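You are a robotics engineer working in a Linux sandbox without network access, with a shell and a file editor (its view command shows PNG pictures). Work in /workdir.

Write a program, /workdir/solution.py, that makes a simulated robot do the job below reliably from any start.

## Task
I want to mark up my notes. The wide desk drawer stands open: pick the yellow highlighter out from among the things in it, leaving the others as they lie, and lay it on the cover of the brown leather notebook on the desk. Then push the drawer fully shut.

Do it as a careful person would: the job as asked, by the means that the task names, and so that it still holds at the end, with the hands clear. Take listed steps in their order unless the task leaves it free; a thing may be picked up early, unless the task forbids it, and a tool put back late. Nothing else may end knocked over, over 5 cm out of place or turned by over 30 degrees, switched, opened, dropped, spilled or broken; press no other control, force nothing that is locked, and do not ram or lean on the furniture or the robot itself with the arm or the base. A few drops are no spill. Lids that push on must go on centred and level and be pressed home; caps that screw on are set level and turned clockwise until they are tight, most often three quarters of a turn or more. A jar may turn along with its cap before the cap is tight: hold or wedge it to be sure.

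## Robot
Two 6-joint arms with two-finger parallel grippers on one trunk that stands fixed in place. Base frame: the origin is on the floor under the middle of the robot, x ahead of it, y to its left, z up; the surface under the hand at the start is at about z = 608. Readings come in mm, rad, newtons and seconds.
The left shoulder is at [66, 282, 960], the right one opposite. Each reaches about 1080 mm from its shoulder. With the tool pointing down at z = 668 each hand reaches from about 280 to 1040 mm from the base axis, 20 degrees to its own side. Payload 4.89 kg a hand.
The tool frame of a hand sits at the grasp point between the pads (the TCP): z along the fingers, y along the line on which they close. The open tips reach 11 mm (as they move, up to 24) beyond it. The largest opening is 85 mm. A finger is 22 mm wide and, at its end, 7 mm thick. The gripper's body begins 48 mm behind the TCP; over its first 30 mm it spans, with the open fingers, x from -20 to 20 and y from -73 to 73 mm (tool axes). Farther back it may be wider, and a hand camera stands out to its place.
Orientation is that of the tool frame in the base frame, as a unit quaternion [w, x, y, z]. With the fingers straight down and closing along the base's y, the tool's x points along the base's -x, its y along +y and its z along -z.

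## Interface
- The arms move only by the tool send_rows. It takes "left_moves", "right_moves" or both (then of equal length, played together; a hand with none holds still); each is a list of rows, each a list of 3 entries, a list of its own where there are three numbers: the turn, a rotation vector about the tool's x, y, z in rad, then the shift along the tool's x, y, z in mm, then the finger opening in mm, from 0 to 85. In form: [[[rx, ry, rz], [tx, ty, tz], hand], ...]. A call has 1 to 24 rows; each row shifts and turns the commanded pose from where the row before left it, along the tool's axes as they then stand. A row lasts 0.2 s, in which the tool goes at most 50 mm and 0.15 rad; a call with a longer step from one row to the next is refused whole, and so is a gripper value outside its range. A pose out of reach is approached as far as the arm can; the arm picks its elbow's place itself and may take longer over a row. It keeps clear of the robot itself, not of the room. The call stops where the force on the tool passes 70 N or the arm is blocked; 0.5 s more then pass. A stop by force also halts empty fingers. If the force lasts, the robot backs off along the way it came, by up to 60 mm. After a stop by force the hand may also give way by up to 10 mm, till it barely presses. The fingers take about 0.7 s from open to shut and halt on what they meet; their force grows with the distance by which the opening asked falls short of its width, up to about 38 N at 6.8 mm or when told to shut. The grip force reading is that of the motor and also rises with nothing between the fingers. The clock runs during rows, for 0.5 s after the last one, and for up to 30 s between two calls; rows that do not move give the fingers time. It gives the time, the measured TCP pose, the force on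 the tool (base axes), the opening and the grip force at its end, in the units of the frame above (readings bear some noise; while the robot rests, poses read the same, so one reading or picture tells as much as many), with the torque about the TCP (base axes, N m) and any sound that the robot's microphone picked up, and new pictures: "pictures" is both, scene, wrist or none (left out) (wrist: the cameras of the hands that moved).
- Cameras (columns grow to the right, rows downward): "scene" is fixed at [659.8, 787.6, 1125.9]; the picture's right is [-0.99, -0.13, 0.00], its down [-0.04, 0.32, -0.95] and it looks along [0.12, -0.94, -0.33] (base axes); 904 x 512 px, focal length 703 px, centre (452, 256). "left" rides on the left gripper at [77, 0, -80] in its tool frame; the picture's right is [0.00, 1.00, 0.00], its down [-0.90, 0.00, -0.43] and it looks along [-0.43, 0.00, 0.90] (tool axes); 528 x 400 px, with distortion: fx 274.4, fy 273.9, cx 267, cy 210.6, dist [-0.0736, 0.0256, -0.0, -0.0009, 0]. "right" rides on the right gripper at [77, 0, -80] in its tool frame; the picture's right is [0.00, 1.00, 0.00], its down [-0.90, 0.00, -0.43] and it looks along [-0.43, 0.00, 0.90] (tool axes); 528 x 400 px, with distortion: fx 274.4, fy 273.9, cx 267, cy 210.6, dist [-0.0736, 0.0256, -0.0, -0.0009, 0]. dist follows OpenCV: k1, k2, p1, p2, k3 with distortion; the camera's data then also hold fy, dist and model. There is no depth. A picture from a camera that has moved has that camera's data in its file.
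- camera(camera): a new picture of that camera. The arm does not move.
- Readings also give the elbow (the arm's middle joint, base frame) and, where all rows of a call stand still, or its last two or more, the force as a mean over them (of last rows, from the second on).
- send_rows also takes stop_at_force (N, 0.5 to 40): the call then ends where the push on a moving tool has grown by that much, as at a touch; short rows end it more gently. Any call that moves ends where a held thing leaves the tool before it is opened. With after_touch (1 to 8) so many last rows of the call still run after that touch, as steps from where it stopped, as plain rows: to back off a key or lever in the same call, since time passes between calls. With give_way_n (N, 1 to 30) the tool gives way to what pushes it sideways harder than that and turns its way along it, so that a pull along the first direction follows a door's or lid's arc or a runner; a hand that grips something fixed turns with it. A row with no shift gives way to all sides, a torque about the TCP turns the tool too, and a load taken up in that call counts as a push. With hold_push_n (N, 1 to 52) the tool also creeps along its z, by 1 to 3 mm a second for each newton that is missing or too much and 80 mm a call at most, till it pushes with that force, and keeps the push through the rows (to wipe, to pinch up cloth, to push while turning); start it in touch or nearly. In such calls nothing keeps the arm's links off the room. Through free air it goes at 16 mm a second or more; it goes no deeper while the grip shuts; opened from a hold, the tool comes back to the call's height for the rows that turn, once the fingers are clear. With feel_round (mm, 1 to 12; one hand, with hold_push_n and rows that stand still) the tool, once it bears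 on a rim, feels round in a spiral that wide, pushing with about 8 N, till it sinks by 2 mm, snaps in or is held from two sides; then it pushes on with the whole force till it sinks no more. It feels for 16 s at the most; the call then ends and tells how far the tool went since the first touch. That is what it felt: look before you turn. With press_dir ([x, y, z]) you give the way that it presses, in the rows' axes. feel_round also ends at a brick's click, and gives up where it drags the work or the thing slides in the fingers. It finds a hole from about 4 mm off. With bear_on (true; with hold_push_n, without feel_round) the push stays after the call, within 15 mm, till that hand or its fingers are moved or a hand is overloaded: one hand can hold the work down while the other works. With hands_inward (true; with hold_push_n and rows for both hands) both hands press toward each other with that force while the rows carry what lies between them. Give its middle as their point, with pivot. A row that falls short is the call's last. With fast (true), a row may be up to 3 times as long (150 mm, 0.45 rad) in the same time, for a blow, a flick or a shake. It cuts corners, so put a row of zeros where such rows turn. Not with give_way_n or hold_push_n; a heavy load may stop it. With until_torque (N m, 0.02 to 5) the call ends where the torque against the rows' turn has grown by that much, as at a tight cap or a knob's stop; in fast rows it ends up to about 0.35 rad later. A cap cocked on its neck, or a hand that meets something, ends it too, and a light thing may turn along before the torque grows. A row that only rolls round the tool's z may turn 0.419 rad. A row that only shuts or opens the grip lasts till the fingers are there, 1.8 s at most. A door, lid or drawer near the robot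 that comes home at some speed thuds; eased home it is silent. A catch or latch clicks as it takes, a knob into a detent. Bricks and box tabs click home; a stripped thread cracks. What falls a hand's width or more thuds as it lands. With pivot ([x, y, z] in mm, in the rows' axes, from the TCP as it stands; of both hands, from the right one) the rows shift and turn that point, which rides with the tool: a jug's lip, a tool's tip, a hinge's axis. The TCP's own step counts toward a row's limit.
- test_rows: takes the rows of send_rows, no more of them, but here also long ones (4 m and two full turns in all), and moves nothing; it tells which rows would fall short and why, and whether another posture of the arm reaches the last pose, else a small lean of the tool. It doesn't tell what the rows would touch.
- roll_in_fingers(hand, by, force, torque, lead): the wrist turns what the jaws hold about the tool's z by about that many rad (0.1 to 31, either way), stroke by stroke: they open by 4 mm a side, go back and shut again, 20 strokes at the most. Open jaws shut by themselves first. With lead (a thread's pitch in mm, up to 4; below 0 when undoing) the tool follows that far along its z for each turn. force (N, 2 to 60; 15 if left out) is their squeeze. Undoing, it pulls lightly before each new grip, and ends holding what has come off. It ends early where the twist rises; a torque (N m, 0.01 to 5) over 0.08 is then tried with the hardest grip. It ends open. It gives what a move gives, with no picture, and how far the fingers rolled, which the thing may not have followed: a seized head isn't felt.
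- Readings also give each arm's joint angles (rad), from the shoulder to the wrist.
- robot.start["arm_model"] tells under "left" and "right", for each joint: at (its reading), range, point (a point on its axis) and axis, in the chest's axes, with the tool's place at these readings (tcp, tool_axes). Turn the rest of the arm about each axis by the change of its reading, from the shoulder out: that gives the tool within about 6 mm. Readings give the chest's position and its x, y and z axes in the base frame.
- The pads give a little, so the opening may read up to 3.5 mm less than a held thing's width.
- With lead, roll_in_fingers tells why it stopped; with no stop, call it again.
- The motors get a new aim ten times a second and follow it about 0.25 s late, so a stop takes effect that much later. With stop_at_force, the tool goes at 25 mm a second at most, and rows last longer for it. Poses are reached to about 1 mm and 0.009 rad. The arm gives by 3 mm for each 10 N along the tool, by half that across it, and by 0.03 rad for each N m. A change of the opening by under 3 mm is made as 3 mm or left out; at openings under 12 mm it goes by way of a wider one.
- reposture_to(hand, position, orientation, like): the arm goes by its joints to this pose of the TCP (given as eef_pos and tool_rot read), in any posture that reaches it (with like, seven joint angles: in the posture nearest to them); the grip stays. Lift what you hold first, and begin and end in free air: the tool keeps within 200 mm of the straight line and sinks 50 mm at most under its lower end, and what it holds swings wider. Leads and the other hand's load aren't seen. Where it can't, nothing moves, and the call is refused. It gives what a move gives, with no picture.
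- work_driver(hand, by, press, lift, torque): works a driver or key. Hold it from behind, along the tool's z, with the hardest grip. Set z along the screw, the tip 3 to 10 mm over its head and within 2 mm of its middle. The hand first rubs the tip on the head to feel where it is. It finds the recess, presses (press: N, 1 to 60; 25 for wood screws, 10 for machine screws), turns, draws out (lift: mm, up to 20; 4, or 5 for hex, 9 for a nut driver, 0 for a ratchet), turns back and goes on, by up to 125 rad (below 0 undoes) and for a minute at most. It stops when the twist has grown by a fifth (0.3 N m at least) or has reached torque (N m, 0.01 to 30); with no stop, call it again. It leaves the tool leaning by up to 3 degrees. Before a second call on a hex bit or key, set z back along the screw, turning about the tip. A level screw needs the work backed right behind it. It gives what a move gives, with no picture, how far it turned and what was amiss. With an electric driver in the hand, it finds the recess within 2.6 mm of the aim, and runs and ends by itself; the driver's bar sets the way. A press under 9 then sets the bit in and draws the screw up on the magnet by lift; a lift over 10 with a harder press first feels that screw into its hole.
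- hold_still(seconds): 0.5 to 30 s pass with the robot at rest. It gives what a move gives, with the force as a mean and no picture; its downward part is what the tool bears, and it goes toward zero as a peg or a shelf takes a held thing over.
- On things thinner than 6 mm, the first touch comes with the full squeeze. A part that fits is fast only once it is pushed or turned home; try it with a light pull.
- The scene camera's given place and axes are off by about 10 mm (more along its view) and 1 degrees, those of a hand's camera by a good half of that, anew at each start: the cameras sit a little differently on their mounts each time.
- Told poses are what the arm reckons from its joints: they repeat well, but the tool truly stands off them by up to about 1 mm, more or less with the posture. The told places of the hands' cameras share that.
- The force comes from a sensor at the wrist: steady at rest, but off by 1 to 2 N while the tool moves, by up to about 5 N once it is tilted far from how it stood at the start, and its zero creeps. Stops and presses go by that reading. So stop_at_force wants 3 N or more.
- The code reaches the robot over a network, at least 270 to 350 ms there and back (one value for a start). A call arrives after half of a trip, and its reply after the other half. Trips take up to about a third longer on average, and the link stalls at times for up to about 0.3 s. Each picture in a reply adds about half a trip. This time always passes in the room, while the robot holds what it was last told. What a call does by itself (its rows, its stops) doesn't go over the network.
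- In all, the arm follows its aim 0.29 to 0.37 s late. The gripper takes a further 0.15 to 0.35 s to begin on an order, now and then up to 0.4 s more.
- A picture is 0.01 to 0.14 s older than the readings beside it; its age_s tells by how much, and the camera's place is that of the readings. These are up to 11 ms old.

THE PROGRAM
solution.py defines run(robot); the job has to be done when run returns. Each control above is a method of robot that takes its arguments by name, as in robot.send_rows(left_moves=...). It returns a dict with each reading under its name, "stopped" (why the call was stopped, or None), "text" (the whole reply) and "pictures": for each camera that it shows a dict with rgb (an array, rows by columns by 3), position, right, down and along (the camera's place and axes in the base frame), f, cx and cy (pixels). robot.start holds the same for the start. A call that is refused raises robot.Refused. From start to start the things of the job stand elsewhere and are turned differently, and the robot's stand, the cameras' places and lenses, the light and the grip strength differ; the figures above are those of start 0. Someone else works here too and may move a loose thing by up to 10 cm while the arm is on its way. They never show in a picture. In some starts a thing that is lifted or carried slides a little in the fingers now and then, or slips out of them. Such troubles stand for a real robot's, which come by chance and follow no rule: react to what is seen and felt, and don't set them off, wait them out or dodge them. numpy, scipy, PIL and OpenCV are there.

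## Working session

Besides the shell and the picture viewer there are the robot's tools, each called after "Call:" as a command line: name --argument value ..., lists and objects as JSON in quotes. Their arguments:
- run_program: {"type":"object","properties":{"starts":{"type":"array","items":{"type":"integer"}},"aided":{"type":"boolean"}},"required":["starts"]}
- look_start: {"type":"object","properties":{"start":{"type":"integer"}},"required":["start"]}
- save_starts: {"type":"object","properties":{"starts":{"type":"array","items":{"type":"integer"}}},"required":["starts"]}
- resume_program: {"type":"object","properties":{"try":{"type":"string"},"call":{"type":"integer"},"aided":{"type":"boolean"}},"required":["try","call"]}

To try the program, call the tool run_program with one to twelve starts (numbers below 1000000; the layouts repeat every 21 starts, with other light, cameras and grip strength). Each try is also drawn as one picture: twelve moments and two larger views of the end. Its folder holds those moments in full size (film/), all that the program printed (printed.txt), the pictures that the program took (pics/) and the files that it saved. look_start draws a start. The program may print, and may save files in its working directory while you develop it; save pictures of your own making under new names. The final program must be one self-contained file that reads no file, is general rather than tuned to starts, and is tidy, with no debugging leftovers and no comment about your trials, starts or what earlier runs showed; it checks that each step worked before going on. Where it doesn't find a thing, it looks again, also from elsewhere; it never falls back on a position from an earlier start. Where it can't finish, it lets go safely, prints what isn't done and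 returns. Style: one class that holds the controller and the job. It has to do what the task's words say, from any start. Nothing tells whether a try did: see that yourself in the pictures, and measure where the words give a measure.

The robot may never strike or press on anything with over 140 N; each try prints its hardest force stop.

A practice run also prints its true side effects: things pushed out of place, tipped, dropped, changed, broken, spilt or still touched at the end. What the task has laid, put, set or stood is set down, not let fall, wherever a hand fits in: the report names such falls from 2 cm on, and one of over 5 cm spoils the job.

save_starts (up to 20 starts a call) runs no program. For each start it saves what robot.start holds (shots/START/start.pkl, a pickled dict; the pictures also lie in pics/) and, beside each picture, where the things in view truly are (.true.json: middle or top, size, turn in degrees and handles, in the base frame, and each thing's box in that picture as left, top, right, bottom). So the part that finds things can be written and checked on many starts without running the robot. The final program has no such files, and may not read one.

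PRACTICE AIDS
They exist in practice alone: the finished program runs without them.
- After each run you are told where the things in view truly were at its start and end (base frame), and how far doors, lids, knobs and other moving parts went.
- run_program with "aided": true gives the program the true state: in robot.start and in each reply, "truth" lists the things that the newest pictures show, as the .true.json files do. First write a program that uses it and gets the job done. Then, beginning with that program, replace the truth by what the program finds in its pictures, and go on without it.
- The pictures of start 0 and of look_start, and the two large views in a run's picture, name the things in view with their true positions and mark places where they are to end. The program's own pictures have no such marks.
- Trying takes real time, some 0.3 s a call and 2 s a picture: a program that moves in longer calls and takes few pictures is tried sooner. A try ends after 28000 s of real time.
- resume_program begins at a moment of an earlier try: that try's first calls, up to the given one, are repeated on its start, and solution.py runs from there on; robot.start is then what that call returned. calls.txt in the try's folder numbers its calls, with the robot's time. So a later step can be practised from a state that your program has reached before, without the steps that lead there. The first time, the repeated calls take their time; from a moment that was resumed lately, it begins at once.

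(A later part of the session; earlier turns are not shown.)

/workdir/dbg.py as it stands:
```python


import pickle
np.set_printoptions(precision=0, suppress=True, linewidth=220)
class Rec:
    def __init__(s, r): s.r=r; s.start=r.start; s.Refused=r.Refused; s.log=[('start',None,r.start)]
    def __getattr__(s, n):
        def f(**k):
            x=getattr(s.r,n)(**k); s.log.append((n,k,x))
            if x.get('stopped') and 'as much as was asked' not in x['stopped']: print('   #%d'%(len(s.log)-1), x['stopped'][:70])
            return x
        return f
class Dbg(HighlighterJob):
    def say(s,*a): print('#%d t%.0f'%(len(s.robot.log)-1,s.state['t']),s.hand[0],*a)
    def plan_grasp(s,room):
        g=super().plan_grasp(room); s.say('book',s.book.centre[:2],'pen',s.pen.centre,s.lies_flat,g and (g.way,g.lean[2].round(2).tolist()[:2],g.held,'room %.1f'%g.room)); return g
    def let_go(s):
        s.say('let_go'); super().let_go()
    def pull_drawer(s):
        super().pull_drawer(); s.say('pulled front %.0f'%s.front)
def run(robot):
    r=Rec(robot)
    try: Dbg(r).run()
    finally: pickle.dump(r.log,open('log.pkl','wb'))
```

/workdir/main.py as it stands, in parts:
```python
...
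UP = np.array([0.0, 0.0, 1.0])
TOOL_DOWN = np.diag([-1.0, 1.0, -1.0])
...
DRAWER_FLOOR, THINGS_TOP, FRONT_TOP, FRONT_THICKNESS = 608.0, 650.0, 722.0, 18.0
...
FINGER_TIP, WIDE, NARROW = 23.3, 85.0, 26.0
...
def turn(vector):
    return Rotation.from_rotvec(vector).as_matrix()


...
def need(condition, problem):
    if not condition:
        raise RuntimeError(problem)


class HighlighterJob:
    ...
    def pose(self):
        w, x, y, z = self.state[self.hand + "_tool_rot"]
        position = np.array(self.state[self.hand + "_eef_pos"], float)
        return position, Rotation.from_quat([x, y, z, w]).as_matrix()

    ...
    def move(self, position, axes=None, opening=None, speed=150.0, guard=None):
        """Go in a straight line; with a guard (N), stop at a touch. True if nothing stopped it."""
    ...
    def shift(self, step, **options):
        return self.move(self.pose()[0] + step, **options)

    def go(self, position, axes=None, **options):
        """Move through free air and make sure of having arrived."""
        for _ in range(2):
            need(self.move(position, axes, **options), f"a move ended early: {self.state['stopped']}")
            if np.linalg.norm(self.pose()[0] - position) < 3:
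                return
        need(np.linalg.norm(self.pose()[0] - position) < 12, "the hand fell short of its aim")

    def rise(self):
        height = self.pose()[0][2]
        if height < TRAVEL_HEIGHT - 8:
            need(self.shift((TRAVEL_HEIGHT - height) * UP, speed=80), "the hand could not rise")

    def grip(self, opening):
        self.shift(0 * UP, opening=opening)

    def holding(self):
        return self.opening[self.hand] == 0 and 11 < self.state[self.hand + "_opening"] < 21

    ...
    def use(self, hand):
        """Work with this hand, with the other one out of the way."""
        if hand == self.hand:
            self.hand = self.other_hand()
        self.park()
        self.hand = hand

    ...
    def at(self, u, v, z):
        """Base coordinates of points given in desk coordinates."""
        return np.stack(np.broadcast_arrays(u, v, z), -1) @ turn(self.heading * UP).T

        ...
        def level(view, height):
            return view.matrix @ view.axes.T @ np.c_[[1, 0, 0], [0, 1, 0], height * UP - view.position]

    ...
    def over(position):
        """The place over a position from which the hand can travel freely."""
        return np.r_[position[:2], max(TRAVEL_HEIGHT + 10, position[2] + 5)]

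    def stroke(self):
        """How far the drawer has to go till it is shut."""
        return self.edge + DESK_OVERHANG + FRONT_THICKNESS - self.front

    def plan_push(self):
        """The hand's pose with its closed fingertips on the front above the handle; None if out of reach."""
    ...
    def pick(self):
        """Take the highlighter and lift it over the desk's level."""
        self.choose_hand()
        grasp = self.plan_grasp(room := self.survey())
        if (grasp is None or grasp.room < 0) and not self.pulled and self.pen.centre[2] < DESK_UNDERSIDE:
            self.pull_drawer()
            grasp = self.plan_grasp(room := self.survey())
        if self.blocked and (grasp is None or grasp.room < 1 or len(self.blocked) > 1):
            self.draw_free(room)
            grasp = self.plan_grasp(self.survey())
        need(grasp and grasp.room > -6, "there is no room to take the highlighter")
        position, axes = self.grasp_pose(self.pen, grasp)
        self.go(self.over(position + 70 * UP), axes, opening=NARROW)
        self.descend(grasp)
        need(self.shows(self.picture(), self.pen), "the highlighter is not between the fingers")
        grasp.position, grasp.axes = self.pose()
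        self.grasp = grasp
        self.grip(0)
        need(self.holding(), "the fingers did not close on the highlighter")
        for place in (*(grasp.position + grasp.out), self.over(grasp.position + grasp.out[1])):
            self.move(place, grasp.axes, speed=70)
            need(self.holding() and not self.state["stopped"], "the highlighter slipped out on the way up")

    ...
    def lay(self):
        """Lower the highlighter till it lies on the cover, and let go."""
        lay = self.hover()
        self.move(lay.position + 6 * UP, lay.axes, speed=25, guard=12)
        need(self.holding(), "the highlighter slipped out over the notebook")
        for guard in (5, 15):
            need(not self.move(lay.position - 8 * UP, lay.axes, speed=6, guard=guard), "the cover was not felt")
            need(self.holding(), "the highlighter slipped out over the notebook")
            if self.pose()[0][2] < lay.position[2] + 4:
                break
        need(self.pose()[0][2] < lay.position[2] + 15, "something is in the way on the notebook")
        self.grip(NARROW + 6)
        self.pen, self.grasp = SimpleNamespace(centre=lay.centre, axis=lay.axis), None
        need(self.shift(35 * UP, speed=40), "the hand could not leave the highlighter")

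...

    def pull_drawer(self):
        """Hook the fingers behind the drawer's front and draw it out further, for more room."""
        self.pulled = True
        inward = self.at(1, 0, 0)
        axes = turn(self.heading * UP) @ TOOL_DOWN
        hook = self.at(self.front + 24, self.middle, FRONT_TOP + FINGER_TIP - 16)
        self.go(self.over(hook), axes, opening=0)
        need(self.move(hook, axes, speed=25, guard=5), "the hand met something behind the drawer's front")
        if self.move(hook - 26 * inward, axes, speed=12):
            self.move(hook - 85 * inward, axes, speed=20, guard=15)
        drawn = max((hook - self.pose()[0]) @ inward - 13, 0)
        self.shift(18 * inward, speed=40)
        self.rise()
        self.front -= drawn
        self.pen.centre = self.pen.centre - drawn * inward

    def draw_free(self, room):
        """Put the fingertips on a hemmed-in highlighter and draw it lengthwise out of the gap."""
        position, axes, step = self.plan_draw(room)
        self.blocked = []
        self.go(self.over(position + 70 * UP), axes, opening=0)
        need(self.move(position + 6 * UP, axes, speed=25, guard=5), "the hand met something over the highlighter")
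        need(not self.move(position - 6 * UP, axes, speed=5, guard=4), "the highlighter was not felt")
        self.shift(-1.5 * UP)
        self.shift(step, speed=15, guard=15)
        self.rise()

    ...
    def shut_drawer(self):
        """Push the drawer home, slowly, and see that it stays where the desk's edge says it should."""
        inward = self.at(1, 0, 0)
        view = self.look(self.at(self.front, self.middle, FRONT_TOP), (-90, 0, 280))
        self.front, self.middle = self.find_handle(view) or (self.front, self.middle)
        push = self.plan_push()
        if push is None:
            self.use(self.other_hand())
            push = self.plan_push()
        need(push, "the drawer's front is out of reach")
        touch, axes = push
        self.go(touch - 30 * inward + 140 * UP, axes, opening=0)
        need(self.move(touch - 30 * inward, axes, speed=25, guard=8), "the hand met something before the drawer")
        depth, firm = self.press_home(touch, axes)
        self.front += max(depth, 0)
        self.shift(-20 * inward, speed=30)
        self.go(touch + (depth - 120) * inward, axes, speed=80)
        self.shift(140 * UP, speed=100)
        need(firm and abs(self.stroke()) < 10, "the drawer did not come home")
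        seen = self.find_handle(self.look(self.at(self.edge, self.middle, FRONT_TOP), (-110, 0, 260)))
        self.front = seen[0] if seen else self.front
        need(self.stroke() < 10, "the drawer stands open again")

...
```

Call:
resume_program --try "017_start18" --call 45 --aided true

```text
start 18: the program ran to its end; ended at 99 s after 13 calls; force stops 0; side effects: notebook cover is still touched; highlighter is still touched; picture: runs/019_start18/film.png
truly, at the start (base frame, mm): highlighter middle [780.0, 0.0, 617.0], turned 9.0 degrees; leather notebook middle [951.0, -83.0, 758.0], turned 177.0 degrees; wide desk drawer middle [801.0, -30.0, 636.0], slid to 260.0 (shut 0.0, open 340.0); hole punch lever middle [750.0, 102.0, 666.0], turned to -0.0 degrees (shut 0.0, open 16.0); stapler arm middle [781.0, 230.0, 649.0], turned to -0.0 degrees (shut 0.0, open 9.0); wide desk drawer key middle [655.0, -464.0, 685.0], turned to -0.0 degrees (shut 0.0, open 90.0); stapler middle [780.0, 230.0, 624.0], turned -9.0 degrees; hole punch middle [760.0, 100.0, 627.0], turned -102.0 degrees
truly, at the end (base frame, mm): highlighter middle [945.0, -86.0, 777.0], turned -140.0 degrees; leather notebook middle [951.0, -83.0, 758.0], turned 177.0 degrees; wide desk drawer middle [801.0, -30.0, 636.0], slid to 260.0 (shut 0.0, open 340.0); notebook cover middle [949.0, -83.0, 767.0], turned to -0.0 degrees (shut 0.0, open 170.0); pencil middle [950.0, -120.0, 612.0], turned -65.0 degrees; marker cap middle [829.0, -56.0, 616.0], turned 86.0 degrees; ruler middle [1040.0, -50.0, 609.0], turned -87.0 degrees; marker cap middle [829.0, -165.0, 617.0], turned 93.0 degrees; pencil middle [790.0, -110.0, 612.0], turned 8.0 degrees; marker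 pen middle [780.0, -53.0, 616.0], turned 86.0 degrees; pen middle [970.0, 80.0, 613.0], turned -95.0 degrees; marker pen middle [780.0, -167.0, 617.0], turned 93.0 degrees; pen middle [920.0, 100.0, 613.0], turned -76.0 degrees; hole punch lever middle [750.0, 102.0, 666.0], turned to -0.0 degrees (shut 0.0, open 16.0); glue stick middle [733.0, -233.0, 620.0], turned -75.0 degrees; hole punch middle [760.0, 100.0, 627.0], turned -102.0 degrees
truly, parts that move: wide desk drawer slides from 0 (shut) to 340 (open) mm: 260 at the start, 260 to 260 on the way, 260 at the end; hole punch lever turns from 0 (shut) to 16 (open) degrees: -0 at the start, -0 to -0 on the way, -0 at the end; stapler arm turns from 0 (shut) to 9 (open) degrees: -0 at the start, -0 to -0 on the way, -0 at the end; wide desk drawer key turns from 0 (shut) to 90 (open) degrees: -0 at the start, -0 to -0 on the way, -0 at the end; notebook cover turns from 0 (shut) to 170 (open) degrees: -0 at the start, -0 to -0 on the way, -0 at the end
hover [939.4, -90.3, 832.6] [-1.4, -0.1, -1.3] [0.02, -0.18, -0.01] 15.7 
tool z [ 0.14  0.11 -0.98]
+6 [939.3, -90.6, 800.4] [-1.2, 0.2, 0.3] [-0.04, -0.09, -0.02] 15.7 
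g5 [939.0, -90.7, 800.1] [-0.5, -0.5, 0.2] [0.05, -0.02, 0.0] 15.7 stopped in row 6 (right hand): the force on the tool changed
g15 [939.5, -90.2, 793.5] [-1.0, 1.5, 10.4] [-0.07, 0.12, -0.01] 15.7 
up [939.6, -90.9, 795.6] [-0.9, -0.2, -1.4] [0.02, -0.17, -0.01] 15.7 
z6 [939.3, -89.9, 801.3] [-0.9, -1.2, -1.4] [0.18, -0.15, 0.02] 15.7 
z4 [939.4, -90.6, 798.1] [-1.3, -1.4, -1.6] [0.2, -0.18, 0.02] 15.7 
z2 [939.3, -90.7, 797.2] [-1.0, -1.1, -0.5] [0.13, -0.13, 0.02] 15.7 
z0 [939.4, -89.4, 794.3] [-0.9, -0.6, -0.6] [0.08, -0.11, 0.03] 15.7 
z-2 [939.2, -90.4, 793.9] [-0.4, 0.3, 1.1] [0.01, -0.06, 0.02] 15.7 
z-4 [939.2, -90.5, 793.7] [-1.0, -0.4, 7.6] [-0.02, 0.03, 0.06] 15.7 
z-6 [939.3, -90.6, 793.6] [-0.8, 0.3, 15.6] [-0.23, 0.26, 0.0] 15.7 
z-8 [939.4, -90.6, 793.5] [-6.7, -0.9, 24.8] [-0.33, 0.47, 0.02] 15.7
```

```bash
cd /workdir && cp main.py main_v6.py && python3 - <<'EOF'
s=open('main.py').read()
old=s[s.index("    def pull_drawer(self):"):s.index("    def draw_free(self")]
new='''    def slide_drawer(self, distance):
        """Hook the upright fingers over the drawer's front and slide it in, or out; give how far it went."""
        sign = np.sign(distance)
        way, axes = self.at(sign, 0, 0), turn(self.heading * UP) @ TOOL_DOWN
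        face = self.front - FRONT_THICKNESS if sign > 0 else self.front
        hook = self.at(face, self.middle, FRONT_TOP + FINGER_TIP - 16) - 24 * way
        self.go(self.over(hook), axes, opening=0)
        need(self.move(hook, axes, speed=25, guard=5), "the hand met something at the drawer's front")
        if self.move(hook + 26 * way, axes, speed=12):
            self.move(hook + (13 + abs(distance)) * way, axes, speed=20, guard=15)
        went = sign * max((self.pose()[0] - hook) @ way - 13, 0)
        self.front += went
        self.shift(-18 * way, speed=40)
        self.rise()
        return went

'''
s=s.replace(old,new)
s=s.replace('''            self.pull_drawer()
''','''            self.pulled = True
            self.pen.centre = self.pen.centre + self.at(self.slide_drawer(-72), 0, 0)
''')
s=s.replace('''        """Take the highlighter and lift it over the desk's level."""''','''        """Take the highlighter, after making room for the hand if need be, and lift it over the desk's level."""''')
s=s.replace('''        push = self.plan_push()
        if push is None:
            self.use(''','''        push = self.plan_push()
        if push is None and self.stroke() > 160:
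            self.slide_drawer(self.stroke() - 130)
            push = self.plan_push()
        if push is None:
            self.use(''')
old=s[s.index("        for guard in (5, 15):"):s.index("        self.grip(NARROW + 6)")]
new='''        for guard in (5, 15):
            self.move(lay.position - 15 * UP, lay.axes, speed=6, guard=guard)
            need(self.holding(), "the highlighter slipped out over the notebook")
            height = self.pose()[0][2] - lay.position[2]
            if height < 4:
                break
        need(height > -8, "the cover was not felt")
        need(height < 15, "something is in the way on the notebook")
'''
s=s.replace(old,new)
s=s.replace('''        """Lower the highlighter till it lies on the cover, and let go."""''','''        """Lower the highlighter till it lies on the cover, pressing it level if one end is first, and let go."""''')
open('main.py','w').write(s)
d=open('dbg.py').read()
d=d.replace("""    def pull_drawer(s):
        super().pull_drawer(); s.say('pulled front %.0f'%s.front)""","""    def slide_drawer(s,d):
        w=super().slide_drawer(d); s.say('slid %.0f front %.0f'%(w,s.front)); return w""")
open('dbg.py','w').write(d)
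EOF
awk 'length>120' main.py; grep -n "pull_drawer" main.py; cat > pull.py <<'EOF'


class Pull(Dbg):
    def plan_grasp(s,room):
        return super().plan_grasp(room) if s.pulled else None
    def press_home(s,t,a):
        r=super().press_home(t,a); s.say('push',t,r,s.state[s.hand+'_contact_force']); return r
def run(robot):
    r=Rec(robot)
    try: Pull(r).run()
    finally: pickle.dump(r.log,open('log.pkl','wb'))
EOF
cat main.py dbg.py pull.py > solution.py
```

```text
(no output)
```

Call:
run_program --starts '[20,17,14,18]' --aided true

```text
start 20: the program ran to its end; ended at 234 s after 131 calls; force stops 0; side effects: none; picture: runs/020_start20/film.png
truly, at the start (base frame, mm): highlighter middle [680.0, 0.0, 617.0], turned 9.0 degrees; leather notebook middle [935.0, -147.0, 758.0], turned -172.0 degrees; wide desk drawer middle [701.0, -30.0, 636.0], slid to 260.0 (shut 0.0, open 340.0); stapler arm middle [681.0, 230.0, 649.0], turned to -0.0 degrees (shut 0.0, open 9.0); hole punch lever middle [650.0, 102.0, 666.0], turned to -0.0 degrees (shut 0.0, open 16.0); stapler middle [680.0, 230.0, 624.0], turned -9.0 degrees; hole punch middle [660.0, 100.0, 627.0], turned -102.0 degrees; calculator middle [680.0, 370.0, 618.0], turned -83.0 degrees; tape dispenser middle [870.0, 340.0, 644.0], turned -70.0 degrees; pen middle [820.0, 100.0, 613.0], turned -76.0 degrees; pen middle [870.0, 80.0, 613.0], turned -95.0 degrees; wide desk drawer key middle [555.0, -464.0, 685.0], turned to -0.0 degrees (shut 0.0, open 90.0); glue stick middle [633.0, -233.0, 620.0], turned -75.0 degrees; marker pen middle [680.0, -167.0, 616.0], turned 93.0 degrees
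truly, at the end (base frame, mm): highlighter middle [934.0, -139.0, 777.0], turned -120.0 degrees; leather notebook middle [935.0, -147.0, 758.0], turned -172.0 degrees; wide desk drawer middle [961.0, -30.0, 636.0], slid to 0.0 (shut 0.0, open 340.0); notebook cover middle [933.0, -147.0, 767.0], turned to -0.0 degrees (shut 0.0, open 170.0); memory stick middle [1095.0, -314.0, 754.0], turned -20.0 degrees; eraser middle [1143.0, -256.0, 755.0], turned -82.0 degrees; marker pen middle [940.0, -167.0, 617.0], turned 93.0 degrees; pencil middle [950.0, -110.0, 612.0], turned 8.0 degrees; marker pen middle [940.0, -53.0, 616.0], turned 86.0 degrees; marker cap middle [989.0, -165.0, 617.0], turned 93.0 degrees; marker cap middle [989.0, -56.0, 616.0], turned 86.0 degrees; hole punch lever middle [910.0, 102.0, 666.0], turned to -0.0 degrees (shut 0.0, open 16.0); mouse battery cover middle [1138.0, -403.0, 777.0], turned -82.0 degrees; wide desk drawer key middle [815.0, -464.0, 685.0], turned to -0.0 degrees (shut 0.0, open 90.0)
truly, parts that move: wide desk drawer slides from 0 (shut) to 340 (open) mm: 260 at the start, -0 to 333.1 on the way, 0 at the end; stapler arm turns from 0 (shut) to 9 (open) degrees: -0 at the start, -0 to -0 on the way, -0 at the end; hole punch lever turns from 0 (shut) to 16 (open) degrees: -0 at the start, -0 to -0 on the way, -0 at the end; wide desk drawer key turns from 0 (shut) to 90 (open) degrees: -0 at the start, -0 to -0 on the way, -0 at the end; notebook cover turns from 0 (shut) to 170 (open) degrees: -0 at the start, -0 to -0 on the way, -0 at the end; left mouse button slides from 0 (shut) to 1 (open) mm: -0 at the start, -0 to -0 on the way, -0 at the end; laptop lid turns from 0 (shut) to 110 (open) degrees: -0 at the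 start, -0 to -0 on the way, -0 at the end
#32 t62 r slid -73 front 485
#57 t87 r book [ 930. -145.] pen [611.   0. 616.] True (1, [-0.26, 0.0], array([-6.,  0., 17.]), 'room 5.1')
#105 t187 r slid 202 front 684
#122 t220 r push [641. -31. 694.] (np.float64(132.89579749994857), np.True_) [-43.2, -10.3, 7.6]
Done: the highlighter lies on the notebook and the drawer is shut.

start 17: the program ran to its end; ended at 238 s after 130 calls; force stops 0; side effects: none; picture: runs/020_start17/film.png
truly, at the start (base frame, mm): highlighter middle [680.0, 0.0, 617.0], turned 9.0 degrees; leather notebook middle [887.0, 163.0, 758.0], turned -111.0 degrees; wide desk drawer middle [701.0, -30.0, 636.0], slid to 260.0 (shut 0.0, open 340.0); notebook cover middle [887.0, 161.0, 767.0], turned to -0.0 degrees (shut 0.0, open 170.0); stapler arm middle [681.0, 230.0, 649.0], turned to -0.0 degrees (shut 0.0, open 9.0); hole punch lever middle [650.0, 102.0, 666.0], turned to -0.0 degrees (shut 0.0, open 16.0); stapler middle [680.0, 230.0, 624.0], turned -9.0 degrees; calculator middle [680.0, 370.0, 618.0], turned -83.0 degrees; hole punch middle [660.0, 100.0, 627.0], turned -102.0 degrees; tape dispenser middle [870.0, 340.0, 644.0], turned -70.0 degrees; glue stick middle [633.0, -233.0, 620.0], turned -75.0 degrees; pen middle [820.0, 100.0, 613.0], turned -76.0 degrees
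truly, at the end (base frame, mm): highlighter middle [884.0, 158.0, 777.0], turned 30.0 degrees; leather notebook middle [887.0, 163.0, 758.0], turned -111.0 degrees; wide desk drawer middle [961.0, -30.0, 636.0], slid to -0.0 (shut 0.0, open 340.0); notebook cover middle [887.0, 161.0, 767.0], turned to -0.0 degrees (shut 0.0, open 170.0); laptop lid middle [1171.0, 137.0, 765.0], turned to -0.0 degrees (shut 0.0, open 110.0); laptop middle [1171.0, 137.0, 756.0], turned -87.0 degrees
truly, parts that move: wide desk drawer slides from 0 (shut) to 340 (open) mm: 260 at the start, -0 to 332.2 on the way, -0 at the end; notebook cover turns from 0 (shut) to 170 (open) degrees: -0 at the start, -0 to -0 on the way, -0 at the end; stapler arm turns from 0 (shut) to 9 (open) degrees: -0 at the start, -0 to -0 on the way, -0 at the end; hole punch lever turns from 0 (shut) to 16 (open) degrees: -0 at the start, -0 to -0 on the way, -0 at the end; wide desk drawer key turns from 0 (shut) to 90 (open) degrees: -0 at the start, -0 to -0 on the way, -0 at the end; laptop lid turns from 0 (shut) to 110 (open) degrees: -0 at the start, -0 to -0 on the way, -0 at the end
#32 t62 l slid -72 front 486
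#57 t89 l book [886. 161.] pen [611.   0. 616.] True (1, [0.0, -0.1], array([ 0.,  0., 18.]), 'room 5.0')
#105 t190 l slid 202 front 687
#121 t223 l push [644. -25. 694.] (np.float64(129.89579749994857), np.True_) [-46.7, 7.2, 2.4]
Done: the highlighter lies on the notebook and the drawer is shut.

start 14: the program ran to its end; ended at 208 s after 115 calls; force stops 0; side effects: none; picture: runs/020_start14/film.png
truly, at the start (base frame, mm): highlighter middle [516.0, -516.0, 617.0], turned -36.0 degrees; leather notebook middle [767.0, -539.0, 758.0], turned 59.0 degrees; wide desk drawer middle [510.0, -552.0, 636.0], slid to 260.0 (shut 0.0, open 340.0); glue stick middle [319.0, -647.0, 620.0], turned -120.0 degrees; marker pen middle [398.0, -634.0, 616.0], turned 48.0 degrees
truly, at the end (base frame, mm): highlighter middle [762.0, -533.0, 777.0], turned -30.0 degrees; leather notebook middle [767.0, -539.0, 758.0], turned 59.0 degrees; wide desk drawer middle [694.0, -735.0, 636.0], slid to -0.0 (shut 0.0, open 340.0); notebook cover middle [768.0, -537.0, 767.0], turned to -0.0 degrees (shut 0.0, open 170.0); hole punch lever middle [751.0, -606.0, 666.0], turned to -0.0 degrees (shut 0.0, open 16.0); stapler arm middle [864.0, -538.0, 649.0], turned to -0.0 degrees (shut 0.0, open 9.0); hole punch middle [757.0, -615.0, 627.0], turned -147.0 degrees; stapler middle [863.0, -537.0, 624.0], turned -54.0 degrees; laptop lid middle [961.0, -766.0, 765.0], turned to -0.0 degrees (shut 0.0, open 110.0); laptop middle [961.0, -766.0, 756.0], turned -132.0 degrees
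truly, parts that move: wide desk drawer slides from 0 (shut) to 340 (open) mm: 260 at the start, -0 to 333.7 on the way, -0 at the end; notebook cover turns from 0 (shut) to 170 (open) degrees: -0 at the start, -0 to -0 on the way, -0 at the end; hole punch lever turns from 0 (shut) to 16 (open) degrees: -0 at the start, -0 to -0 on the way, -0 at the end; stapler arm turns from 0 (shut) to 9 (open) degrees: -0 at the start, -0 to -0 on the way, -0 at the end; laptop lid turns from 0 (shut) to 110 (open) degrees: -0 at the start, -0 to -0 on the way, -0 at the end
#32 t61 r slid -73 front 534
#57 t86 r book [ 766. -534.] pen [ 467. -466.  616.] True (1, [-0.09, 0.0], array([ 0.,  0., 17.]), 'room 3.2')
#106 t194 r push [ 536. -155.  694.] (np.float64(335.70297606863693), np.True_) [-35.5, 31.6, 1.9]
Done: the highlighter lies on the notebook and the drawer is shut.

start 18: the program ran to its end; ended at 212 s after 116 calls; force stops 0; side effects: none; picture: runs/020_start18/film.png
truly, at the start (base frame, mm): highlighter middle [780.0, 0.0, 617.0], turned 9.0 degrees; leather notebook middle [951.0, -83.0, 758.0], turned 177.0 degrees; wide desk drawer middle [801.0, -30.0, 636.0], slid to 260.0 (shut 0.0, open 340.0); hole punch lever middle [750.0, 102.0, 666.0], turned to -0.0 degrees (shut 0.0, open 16.0); stapler arm middle [781.0, 230.0, 649.0], turned to -0.0 degrees (shut 0.0, open 9.0); wide desk drawer key middle [655.0, -464.0, 685.0], turned to -0.0 degrees (shut 0.0, open 90.0); stapler middle [780.0, 230.0, 624.0], turned -9.0 degrees; hole punch middle [760.0, 100.0, 627.0], turned -102.0 degrees
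truly, at the end (base frame, mm): highlighter middle [954.0, -80.0, 777.0], turned -140.0 degrees; leather notebook middle [951.0, -83.0, 758.0], turned 177.0 degrees; wide desk drawer middle [1061.0, -30.0, 636.0], slid to -0.0 (shut 0.0, open 340.0); notebook cover middle [949.0, -83.0, 767.0], turned to -0.0 degrees (shut 0.0, open 170.0); hole punch lever middle [1010.0, 102.0, 666.0], turned to -0.0 degrees (shut 0.0, open 16.0); marker pen middle [1040.0, -53.0, 617.0], turned 86.0 degrees; marker pen middle [1040.0, -167.0, 617.0], turned 93.0 degrees; glue stick middle [993.0, -233.0, 621.0], turned -75.0 degrees; pencil middle [1050.0, -110.0, 612.0], turned 8.0 degrees; marker cap middle [1089.0, -56.0, 617.0], turned 86.0 degrees; marker cap middle [1089.0, -165.0, 617.0], turned 93.0 degrees; hole punch middle [1020.0, 100.0, 627.0], turned -102.0 degrees
truly, parts that move: wide desk drawer slides from 0 (shut) to 340 (open) mm: 260 at the start, -0 to 330.9 on the way, -0 at the end; hole punch lever turns from 0 (shut) to 16 (open) degrees: -0 at the start, -0 to -0 on the way, -0 at the end; stapler arm turns from 0 (shut) to 9 (open) degrees: -0 at the start, -0 to -0 on the way, -0 at the end; wide desk drawer key turns from 0 (shut) to 90 (open) degrees: -0 at the start, -0 to -0 on the way, -0 at the end; notebook cover turns from 0 (shut) to 170 (open) degrees: -0 at the start, -0 to -0 on the way, -0 at the end
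#32 t60 r slid -71 front 587
#57 t85 r book [949. -84.] pen [713.  -0. 616.] True (1, [-0.34, 0.0], array([ 0.,  0., 19.]), 'room 5.6')
#107 t198 r push [542. -29. 694.] (np.float64(332.6293703743238), np.True_) [-53.0, -8.0, 8.5]
Done: the highlighter lies on the notebook and the drawer is shut.
```

```bash
cd /workdir && cp main.py solution.py && wc -l solution.py && sed -n 1,400p solution.py
```

```text
1045 solution.py
"""Take the yellow highlighter from the open drawer, lay it on the notebook, shut the drawer.

Lengths are in mm, angles in rad, forces in N. Desk coordinates are u (into the desk, along the
drawer's runners), v (along the drawer's front, to the left) and z (up).
"""
import itertools
from types import SimpleNamespace

import cv2
import numpy as np
from scipy import ndimage
from scipy.optimize import least_squares
from scipy.spatial import cKDTree
from scipy.spatial.transform import Rotation

UP = np.array([0.0, 0.0, 1.0])
TOOL_DOWN = np.diag([-1.0, 1.0, -1.0])
HANDS = ("left", "right")

# The furniture and the things of the job.
DRAWER_FLOOR, THINGS_TOP, FRONT_TOP, FRONT_THICKNESS = 608.0, 650.0, 722.0, 18.0
HANDLE_HEIGHT, HANDLE_STANDOFF = 652.0, 32.0
DESK_UNDERSIDE, DESK_TOP, DESK_OVERHANG = 725.0, 750.0, 20.0
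COVER_TOP, COVER_HALF = 768.0, np.array([106.0, 75.0])
PEN_RADIUS, PEN_HALF, YELLOW_LENGTH = 8.5, 65.0, 112.0

# The arm and the gripper.
WRIST_TO_TCP, WRIST_LINK, WRIST_OFFSET = 242.0, 100.0, 134.0
SPAN_MIN, SPAN_MAX, TWIST_MAX, PITCH_MAX = 220.0, 798.0, 2.75, 0.68
CAMERA_IN_TOOL = np.array([77.0, 0.0, -80.0])
FINGER_TIP, WIDE, NARROW = 23.3, 85.0, 26.0
TRAVEL_HEIGHT, PUSH_HEIGHT = 820.0, 688.0

# Camera places round the highlighter: u, v, height over it, yaw and tilt of the tool.
SURVEY = ((-70, 0, 305, 0.0, 0.35), (-20, 0, 345, 0.0, 0.0), (10, 80, 290, -0.6, 0.0),
          (90, 45, 290, 0.0, 0.0), (90, -45, 290, 0.0, 0.0), (10, -80, 290, 0.6, 0.0),
          (45, 0, 285, 0.0, 0.0))
# Places of the hand from which to look for the desk anew.
OVERVIEWS = ((600, 100, 1150), (550, -400, 1150), (550, 400, 1150), (750, -100, 1100))
# Ever stricter limits between a yellow thing and its tinted shadow.
SHADOW_SHARES = (0.2, 0.3, 0.42)
MOST_ATTEMPTS = 8


def unit(vectors):
    return vectors / np.linalg.norm(vectors, axis=-1, keepdims=True)


def turn(vector):
    return Rotation.from_rotvec(vector).as_matrix()


def wrap(angle):
    return (angle + np.pi) % (2 * np.pi) - np.pi


def need(condition, problem):
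    if not condition:
        raise RuntimeError(problem)


class HighlighterJob:
    """The arms' controller, the cameras' reading and the steps of the job."""

    def __init__(self, robot):
        self.robot = robot
        self.state = robot.start
        chest = np.array(robot.start["chest position"])
        self.shoulder = {h: chest + robot.start["arm_model"][h]["point"][0] for h in HANDS}
        self.opening = {h: WIDE for h in HANDS}
        self.mount = {}
        self.hand = HANDS[0]
        self.heading = self.front = self.edge = self.middle = None
        self.pen = self.book = self.grasp = None
        self.pulled = self.lies_flat = False
        self.setbacks, self.blocked = 0, []

    # ---------------------------------------------------------------- arm

    def pose(self):
        w, x, y, z = self.state[self.hand + "_tool_rot"]
        position = np.array(self.state[self.hand + "_eef_pos"], float)
        return position, Rotation.from_quat([x, y, z, w]).as_matrix()

    def posture(self, position, axes):
        """Shoulder-to-wrist span, the arm's azimuth and the hand's twist from it, for many poses."""
        shoulder = self.shoulder[self.hand]
        along = axes[..., 2]
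        wrist = position - WRIST_TO_TCP * along - shoulder
        radius = np.maximum(np.hypot(wrist[..., 0], wrist[..., 1]), WRIST_OFFSET)
        azimuth = np.arctan2(wrist[..., 1], wrist[..., 0])
        azimuth = azimuth + np.sign(shoulder[1]) * np.arcsin(WRIST_OFFSET / radius)
        side = np.stack([-np.sin(azimuth), np.cos(azimuth), 0 * azimuth], -1)
        link = unit(np.cross(along, side))
        span = np.linalg.norm(np.cross(wrist - WRIST_LINK * link, side), axis=-1)
        twist = np.arctan2(-(axes[..., 1] * link).sum(-1), -(axes[..., 0] * link).sum(-1))
        return span, azimuth, twist

    def reaches(self, position, axes):
        span, _, twist = self.posture(position, axes)
        return (span > SPAN_MIN) & (span < SPAN_MAX) & (abs(twist) < TWIST_MAX)

    def angles(self, position, axes):
        """The tool's tilt and yaw; the yaw is counted so that the wrist never passes its stop."""
        normal = np.cross(-UP, axes[:, 2])
        sine = max(np.linalg.norm(normal), 1e-9)
        tilt = normal / sine * np.arctan2(sine, -axes[2, 2])
        closing = (turn(-tilt) @ axes)[:, 1]
        _, azimuth, twist = self.posture(position, axes)
        around = azimuth + twist
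        return np.array([*tilt[:2], around + wrap(np.arctan2(-closing[0], closing[1]) - around)])

    def rows(self, start, goal, step, swing):
        """Rows for a straight line between two poses, none longer than step or turning over swing."""
        first, way = self.angles(*start), goal[0] - start[0]
        change = self.angles(*goal) - first
        count = int(np.ceil(max(np.linalg.norm(way) / step, np.linalg.norm(change) / swing, 1)))
        path = [turn([a[0], a[1], 0]) @ turn(a[2] * UP) @ TOOL_DOWN
                for a in np.linspace(first, first + change, count + 1)]
        return [[Rotation.from_matrix(a.T @ b).as_rotvec().tolist(), (a.T @ way / count).tolist(),
                 self.opening[self.hand]] for a, b in zip(path, path[1:])]

    def move(self, position, axes=None, opening=None, speed=150.0, guard=None):
        """Go in a straight line; with a guard (N), stop at a touch. True if nothing stopped it."""
        if opening is not None:
            self.opening[self.hand] = opening
        rows = self.rows(self.pose(), (position, self.pose()[1] if axes is None else axes), 0.2 * speed, 0.12)
        options = {"stop_at_force": guard} if guard else {}
        for i in range(0, len(rows), 24):
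            self.state = self.robot.send_rows(**{self.hand + "_moves": rows[i:i + 24]}, **options)
            if self.state["stopped"]:
                return False
        need("out of reach" not in self.state["text"] or np.linalg.norm(self.pose()[0] - position) < 12,
             "a place was out of the arm's reach")
        return True

    def can_follow(self, *poses):
        """Ask the robot whether the hand could go through these poses from where it is."""
        rows = [row for start, goal in zip((self.pose(), *poses), poses) for row in self.rows(start, goal, 200, 0.6)]
        return "fall short" not in self.robot.test_rows(**{self.hand + "_moves": rows[:24]})["text"]

    def shift(self, step, **options):
        return self.move(self.pose()[0] + step, **options)

    def go(self, position, axes=None, **options):
        """Move through free air and make sure of having arrived."""
        for _ in range(2):
            need(self.move(position, axes, **options), f"a move ended early: {self.state['stopped']}")
            if np.linalg.norm(self.pose()[0] - position) < 3:
                return
        need(np.linalg.norm(self.pose()[0] - position) < 12, "the hand fell short of its aim")

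    def rise(self):
        height = self.pose()[0][2]
        if height < TRAVEL_HEIGHT - 8:
            need(self.shift((TRAVEL_HEIGHT - height) * UP, speed=80), "the hand could not rise")

    def grip(self, opening):
        self.shift(0 * UP, opening=opening)

    def holding(self):
        return self.opening[self.hand] == 0 and 11 < self.state[self.hand + "_opening"] < 21

    def park(self):
        self.rise()
        side = np.sign(self.shoulder[self.hand][1])
        aside = np.array([430.0, 560.0 * side, 1100.0])
        if np.linalg.norm(self.pose()[0] - aside) > 20:
            self.shift(max(0.0, 950 - self.pose()[0][2]) * UP)
            self.go(aside, TOOL_DOWN, opening=WIDE, speed=200)

    def other_hand(self):
        return HANDS[1 - HANDS.index(self.hand)]

    def use(self, hand):
        """Work with this hand, with the other one out of the way."""
        if hand == self.hand:
            self.hand = self.other_hand()
        self.park()
        self.hand = hand

    @staticmethod
    def hand_shape(opening):
        """Points on the gripper and its camera in tool axes, and the room that each one wants."""
        def box(x, y, z, step):
            grids = [np.linspace(a, b, int(abs(b - a) / step) + 2) for a, b in (x, y, z)]
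            return np.array(list(itertools.product(*grids)))

        half = opening / 2
        tip = np.interp(opening, [0, 30, 60, WIDE], [24, 23, 18.5, 11])
        fingers = np.vstack([box((-11, 11), (half, half + 7), (tip - 38, tip), 8),
                             box((-7.5, 7.5), (half + 7, half + 13.5), (tip - 38, tip - 6), 8)])
        knuckle = np.array([0, half + 32, tip - 49])
        elbow = np.array([0, np.interp(opening, [0, 30, WIDE], [62, 67, 74]), tip - 95])
        links = np.vstack([box((-19, 19), (half, half + 14), (-75, tip - 38), 12),
                           *(np.linspace([0, half + 14, tip - 39], knuckle, 4) + [x, 0, 0]
                             for x in (-14, 0, 14)),
                           *(np.linspace(knuckle, elbow, 8) + [x, 0, 0] for x in (-14, 0, 14))])
        rim = [(38 * np.cos(a), 38 * np.sin(a), z)
               for a in np.linspace(0, 2 * np.pi, 16, endpoint=False) for z in (-103, -130, -160, -190)]
        body = np.vstack([box((-18, 18), (-42, 42), (-103, -70), 20), rim,
                          box((-54, -30), (-15, 15), (-121, -84), 15),
                          box((60, 99), (-22, 22), (-118, -84), 15)])
        mirror = [1, -1, 1]
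        parts = (np.vstack([fingers, fingers * mirror]), np.vstack([links, links * mirror]), body)
        return np.vstack(parts), np.repeat([1.0, 4.0, 5.0], [len(part) for part in parts])

    # ---------------------------------------------------------------- cameras

    def make_view(self, camera, picture):
        told = Rotation.from_matrix(np.array([picture[k] for k in ("right", "down", "along")]).T)
        rgb = picture["rgb"]
        view = SimpleNamespace(
            rgb=rgb, told=(np.array(picture["position"], float), told.as_matrix()),
            matrix=np.array([[picture["f"], 0, picture["cx"]],
                             [0, picture.get("fy", picture["f"]), picture["cy"]], [0, 0, 1.0]]),
            dist=np.array(picture.get("dist", np.zeros(5)), float),
            tones=np.log(cv2.GaussianBlur(rgb.astype(np.float32), (0, 0), 0.8) + 4),
            free=np.ones(rgb.shape[:2], np.uint8))
        self.seat(view, self.mount.get(camera, np.zeros(6)))
        if camera in HANDS:
            w, x, y, z = self.state[camera + "_tool_rot"]
            points = self.hand_shape(self.state[camera + "_opening"])[0]
            points = Rotation.from_quat([x, y, z, w]).apply(points[points[:, 2] > -78])
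            view.free[-24:] = 0
            for column, row in self.project(view, points + self.state[camera + "_eef_pos"]):
                radius = np.interp(row, [270, 400], [22, 40])
                cv2.circle(view.free, (int(column), int(row)), int(radius), 0, -1)
        return view

    @staticmethod
    def seat(view, mount):
        """Correct a view's told pose by the shift and turn of the camera on its mount."""
        position, axes = view.told
        view.position, view.axes = position + axes @ mount[:3], axes @ turn(mount[3:])

    def picture(self, camera=None):
        camera = camera or self.hand
        return self.make_view(camera, self.robot.camera(camera=camera)["pictures"][camera])

    def look(self, target, eye, yaw=0.0, tilt=0.0):
        """Take a picture from an offset to the target, swung round it as far as the arm's reach demands."""
        self.rise()
        upright = turn(-tilt * self.at(0, 1, 0)) @ turn((self.heading + yaw) * UP) @ TOOL_DOWN
        outward = unit((target - self.shoulder[self.hand]) * [1, 1, 0])
        for back, lean in itertools.product(range(0, 500, 80), sorted(np.arange(-10, 12) * 0.05, key=abs)):
            swing = turn(lean * np.cross(outward, UP))
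            axes = swing @ upright
            position = target + swing @ self.at(*eye) - back * outward - axes @ CAMERA_IN_TOOL
            position[2] = max(position[2], TRAVEL_HEIGHT)
            if self.reaches(position, axes) and self.can_follow((position, axes)):
                self.go(position, axes, opening=None if self.holding() else WIDE)
                break
        return self.picture()

    def look_at(self, place):
        u, _, z = self.in_desk(place)
        return self.look(place, (-130 if z > DESK_UNDERSIDE else max(-130, self.front - 20 - u), 0, 310))

    @staticmethod
    def project(view, points):
        local = (points - view.position) @ view.axes
        x, y = np.moveaxis(local[..., :2] / np.maximum(local[..., 2:], 1.0), -1, 0)
        k1, k2, p1, p2, k3 = view.dist
        r2 = np.minimum(x * x + y * y, 4.0)
        gain = 1 + r2 * (k1 + r2 * (k2 + r2 * k3))
        bent = np.stack([x * gain + 2 * p1 * x * y + p2 * (r2 + 2 * x * x),
                         y * gain + 2 * p2 * x * y + p1 * (r2 + 2 * y * y)], -1)
        return np.clip(bent * np.diag(view.matrix)[:2] + view.matrix[:2, 2], -9999, 9999)

    @staticmethod
    def local_rays(view, pixels):
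        flat = cv2.undistortPoints(np.reshape(pixels, (-1, 1, 2)).astype(float), view.matrix, view.dist)
        return np.c_[flat.reshape(-1, 2), np.ones(len(flat))]

    def rays(self, view, pixels):
        return unit(self.local_rays(view, pixels) @ view.axes.T)

    @staticmethod
    def on_level(view, rays, height):
        return view.position + rays * ((height - view.position[2]) / np.minimum(rays[:, 2], -1e-3))[:, None]

    def sample(self, view, grid):
        """Log colours at a grid of points, masked where the picture does not show them."""
        pixels = self.project(view, grid).astype(np.float32)
        seen = cv2.remap(view.free, pixels, None, cv2.INTER_NEAREST)
        tones = cv2.remap(view.tones, pixels, None, cv2.INTER_LINEAR, borderMode=cv2.BORDER_REPLICATE)
        return np.ma.array(tones, mask=np.repeat(seen[..., None] == 0, 3, -1))

    def calibrate(self, views):
        """Find how the hand's camera sits on its mount from features matched between views."""
        sift, features = cv2.SIFT_create(contrastThreshold=0.01), []
        for view in views:
            grey = cv2.normalize(cv2.cvtColor(view.rgb, cv2.COLOR_RGB2GRAY), None, 0, 255, cv2.NORM_MINMAX)
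            spots, codes = sift.compute(grey, [s for s in sift.detect(grey, view.free) if s.size < 12])
            if len(spots) > 10:
                features.append((view, self.local_rays(view, [s.pt for s in spots]), codes))
        pairs = []
        for (one, rays, codes), (other, other_rays, other_codes) in itertools.combinations(features, 2):
            good = [best for best, rival in cv2.BFMatcher().knnMatch(codes, other_codes, k=2)
                    if best.distance < 0.75 * rival.distance]
            pairs.append((one, other, rays[[m.queryIdx for m in good]], other_rays[[m.trainIdx for m in good]]))
        need(pairs, "the pictures show too little to adjust the camera")

        def misses(mount):
            for view in views:
                self.seat(view, mount)
            pixels = []
            for one, other, rays, other_rays in pairs:
                base = one.position - other.position
                line = np.cross(base, other_rays @ other.axes.T) @ one.axes
                other_line = np.cross(base, rays @ one.axes.T) @ other.axes
                slope = np.linalg.norm(np.c_[line[:, :2], other_line[:, :2]], axis=1) + 1e-9
                pixels.append(one.matrix[0, 0] * (rays * line).sum(1) / slope)
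            return np.concatenate(pixels)

        mount, spread = np.zeros(6), np.array([5, 5, 8, 0.01, 0.01, 0.01])
        for gate in (10, 4, 2, 1.5):
            kept = abs(misses(mount)) < gate
            mount = least_squares(lambda m: np.r_[2 * misses(m)[kept], m / spread], mount,
                                  loss="soft_l1", x_scale=spread).x
        need((abs(misses(mount)) < 1).sum() > 80, "the camera could not be adjusted")
        self.mount[self.hand] = mount

    # ---------------------------------------------------------------- the desk and the notebook

    def at(self, u, v, z):
        """Base coordinates of points given in desk coordinates."""
        return np.stack(np.broadcast_arrays(u, v, z), -1) @ turn(self.heading * UP).T

    def in_desk(self, points):
        return points @ turn(self.heading * UP)

    def find_heading(self, views):
        """The direction of the runners, square to the longest level edges in sight."""
        angles, weights = [], []
        for view in views:
            grey = np.sqrt(cv2.cvtColor(view.rgb, cv2.COLOR_RGB2GRAY).astype(np.float32))
            grey = cv2.normalize(grey, None, 0, 255, cv2.NORM_MINMAX).astype(np.uint8)
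            lines = cv2.createLineSegmentDetector().detect(grey)[0]
            need(lines is not None, "no edges are in sight")
            lines = lines.reshape(-1, 2, 2)
            columns, rows = lines.mean(1).astype(int).T
            lines = lines[view.free[rows, columns] > 0]
            ends = [self.on_level(view, self.rays(view, lines[:, i]), FRONT_TOP) for i in (0, 1)]
            run = ends[0] - ends[1]
            angles.append(np.arctan2(run[:, 0], -run[:, 1]))
            weights.append(((lines[:, 0] - lines[:, 1]) ** 2).sum(1))
        choices = np.radians(np.arange(-75, 75, 0.2))
        off = wrap(2 * (np.concatenate(angles) - choices[:, None])) / 2
        return choices[(np.exp(-(off / 0.025) ** 2) @ np.concatenate(weights)).argmax()]

    def steps(self, view, us, height):
        """The change of log colour across level lines that run along the desk, for each u."""
        vs = self.in_desk(view.position)[1] + np.arange(-300, 300, 6.0)
        before, behind = (self.sample(view, self.at(us[:, None] + d, vs, height)) for d in (-3, 3))
        change = behind - before
        share = np.minimum(change[..., 0].count(1) / 40, 1)
        return np.ma.median(change, 1).filled(0) * share[:, None]

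    def find_front(self, views, low, high):
        """The u of the drawer front's inner face, by the bright band of its top."""
        us = np.arange(low, high)
        inner = sum(-self.steps(view, us, FRONT_TOP).mean(1) for view in views)
        outer = sum(self.steps(view, us - FRONT_THICKNESS, FRONT_TOP)[:, 2] for view in views)
        score = np.sqrt(inner.clip(0) * outer.clip(0))
        need(score.max() > 0.08, "the drawer's front is not in sight")
        return us[score.argmax()]

    def find_edge(self, views, low, high):
        """The u of the desk top's edge, by its lower and its upper border."""
        us = np.arange(low, high)
        lower = sum(np.linalg.norm(self.steps(view, us, DESK_UNDERSIDE), axis=1) for view in views)
        upper = sum(self.steps(view, us, DESK_TOP).mean(1) for view in views)
        score = np.sqrt(lower * upper.clip(0))
        need(score.max() > 0.08, "the desk's edge is not in sight")
        return us[score.argmax()]

    def rough_edge(self):
        """The desk's edge or, until that is measured, the nearest that it can be."""
        return self.edge or self.front + 160

    def find_handle(self, view):
        """The drawer's front (u) and middle (v), by the dark bar of its handle."""
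        back = HANDLE_STANDOFF + FRONT_THICKNESS
        us = self.front - back + np.arange(-30.0, 30)
        vs = self.middle + np.arange(-350, 350, 4.0)
        before, bar, behind = (self.sample(view, self.at(us[:, None] + d, vs, HANDLE_HEIGHT))[..., 0]
                               for d in (-10, 0, 10))
        ridge = (np.ma.minimum(before, behind) - bar).filled(0).clip(0, 1)
        score = 2 * cv2.blur(ridge, (27, 3)) - 2 * cv2.blur(ridge, (75, 3))
        i, j = np.unravel_index(score.argmax(), score.shape)
        return (us[i] + back, vs[j]) if score[i, j] > 0.3 else None

    def find_book(self, view):
        """The notebook's cover: a brown rectangle of its size with bare desk round it."""
        cell = 4.0
        us = self.rough_edge() + np.arange(-120, 480, cell)
        vs = self.middle + np.arange(-560, 560, cell)
        tones = self.sample(view, self.at(us[:, None], vs, COVER_TOP))
```

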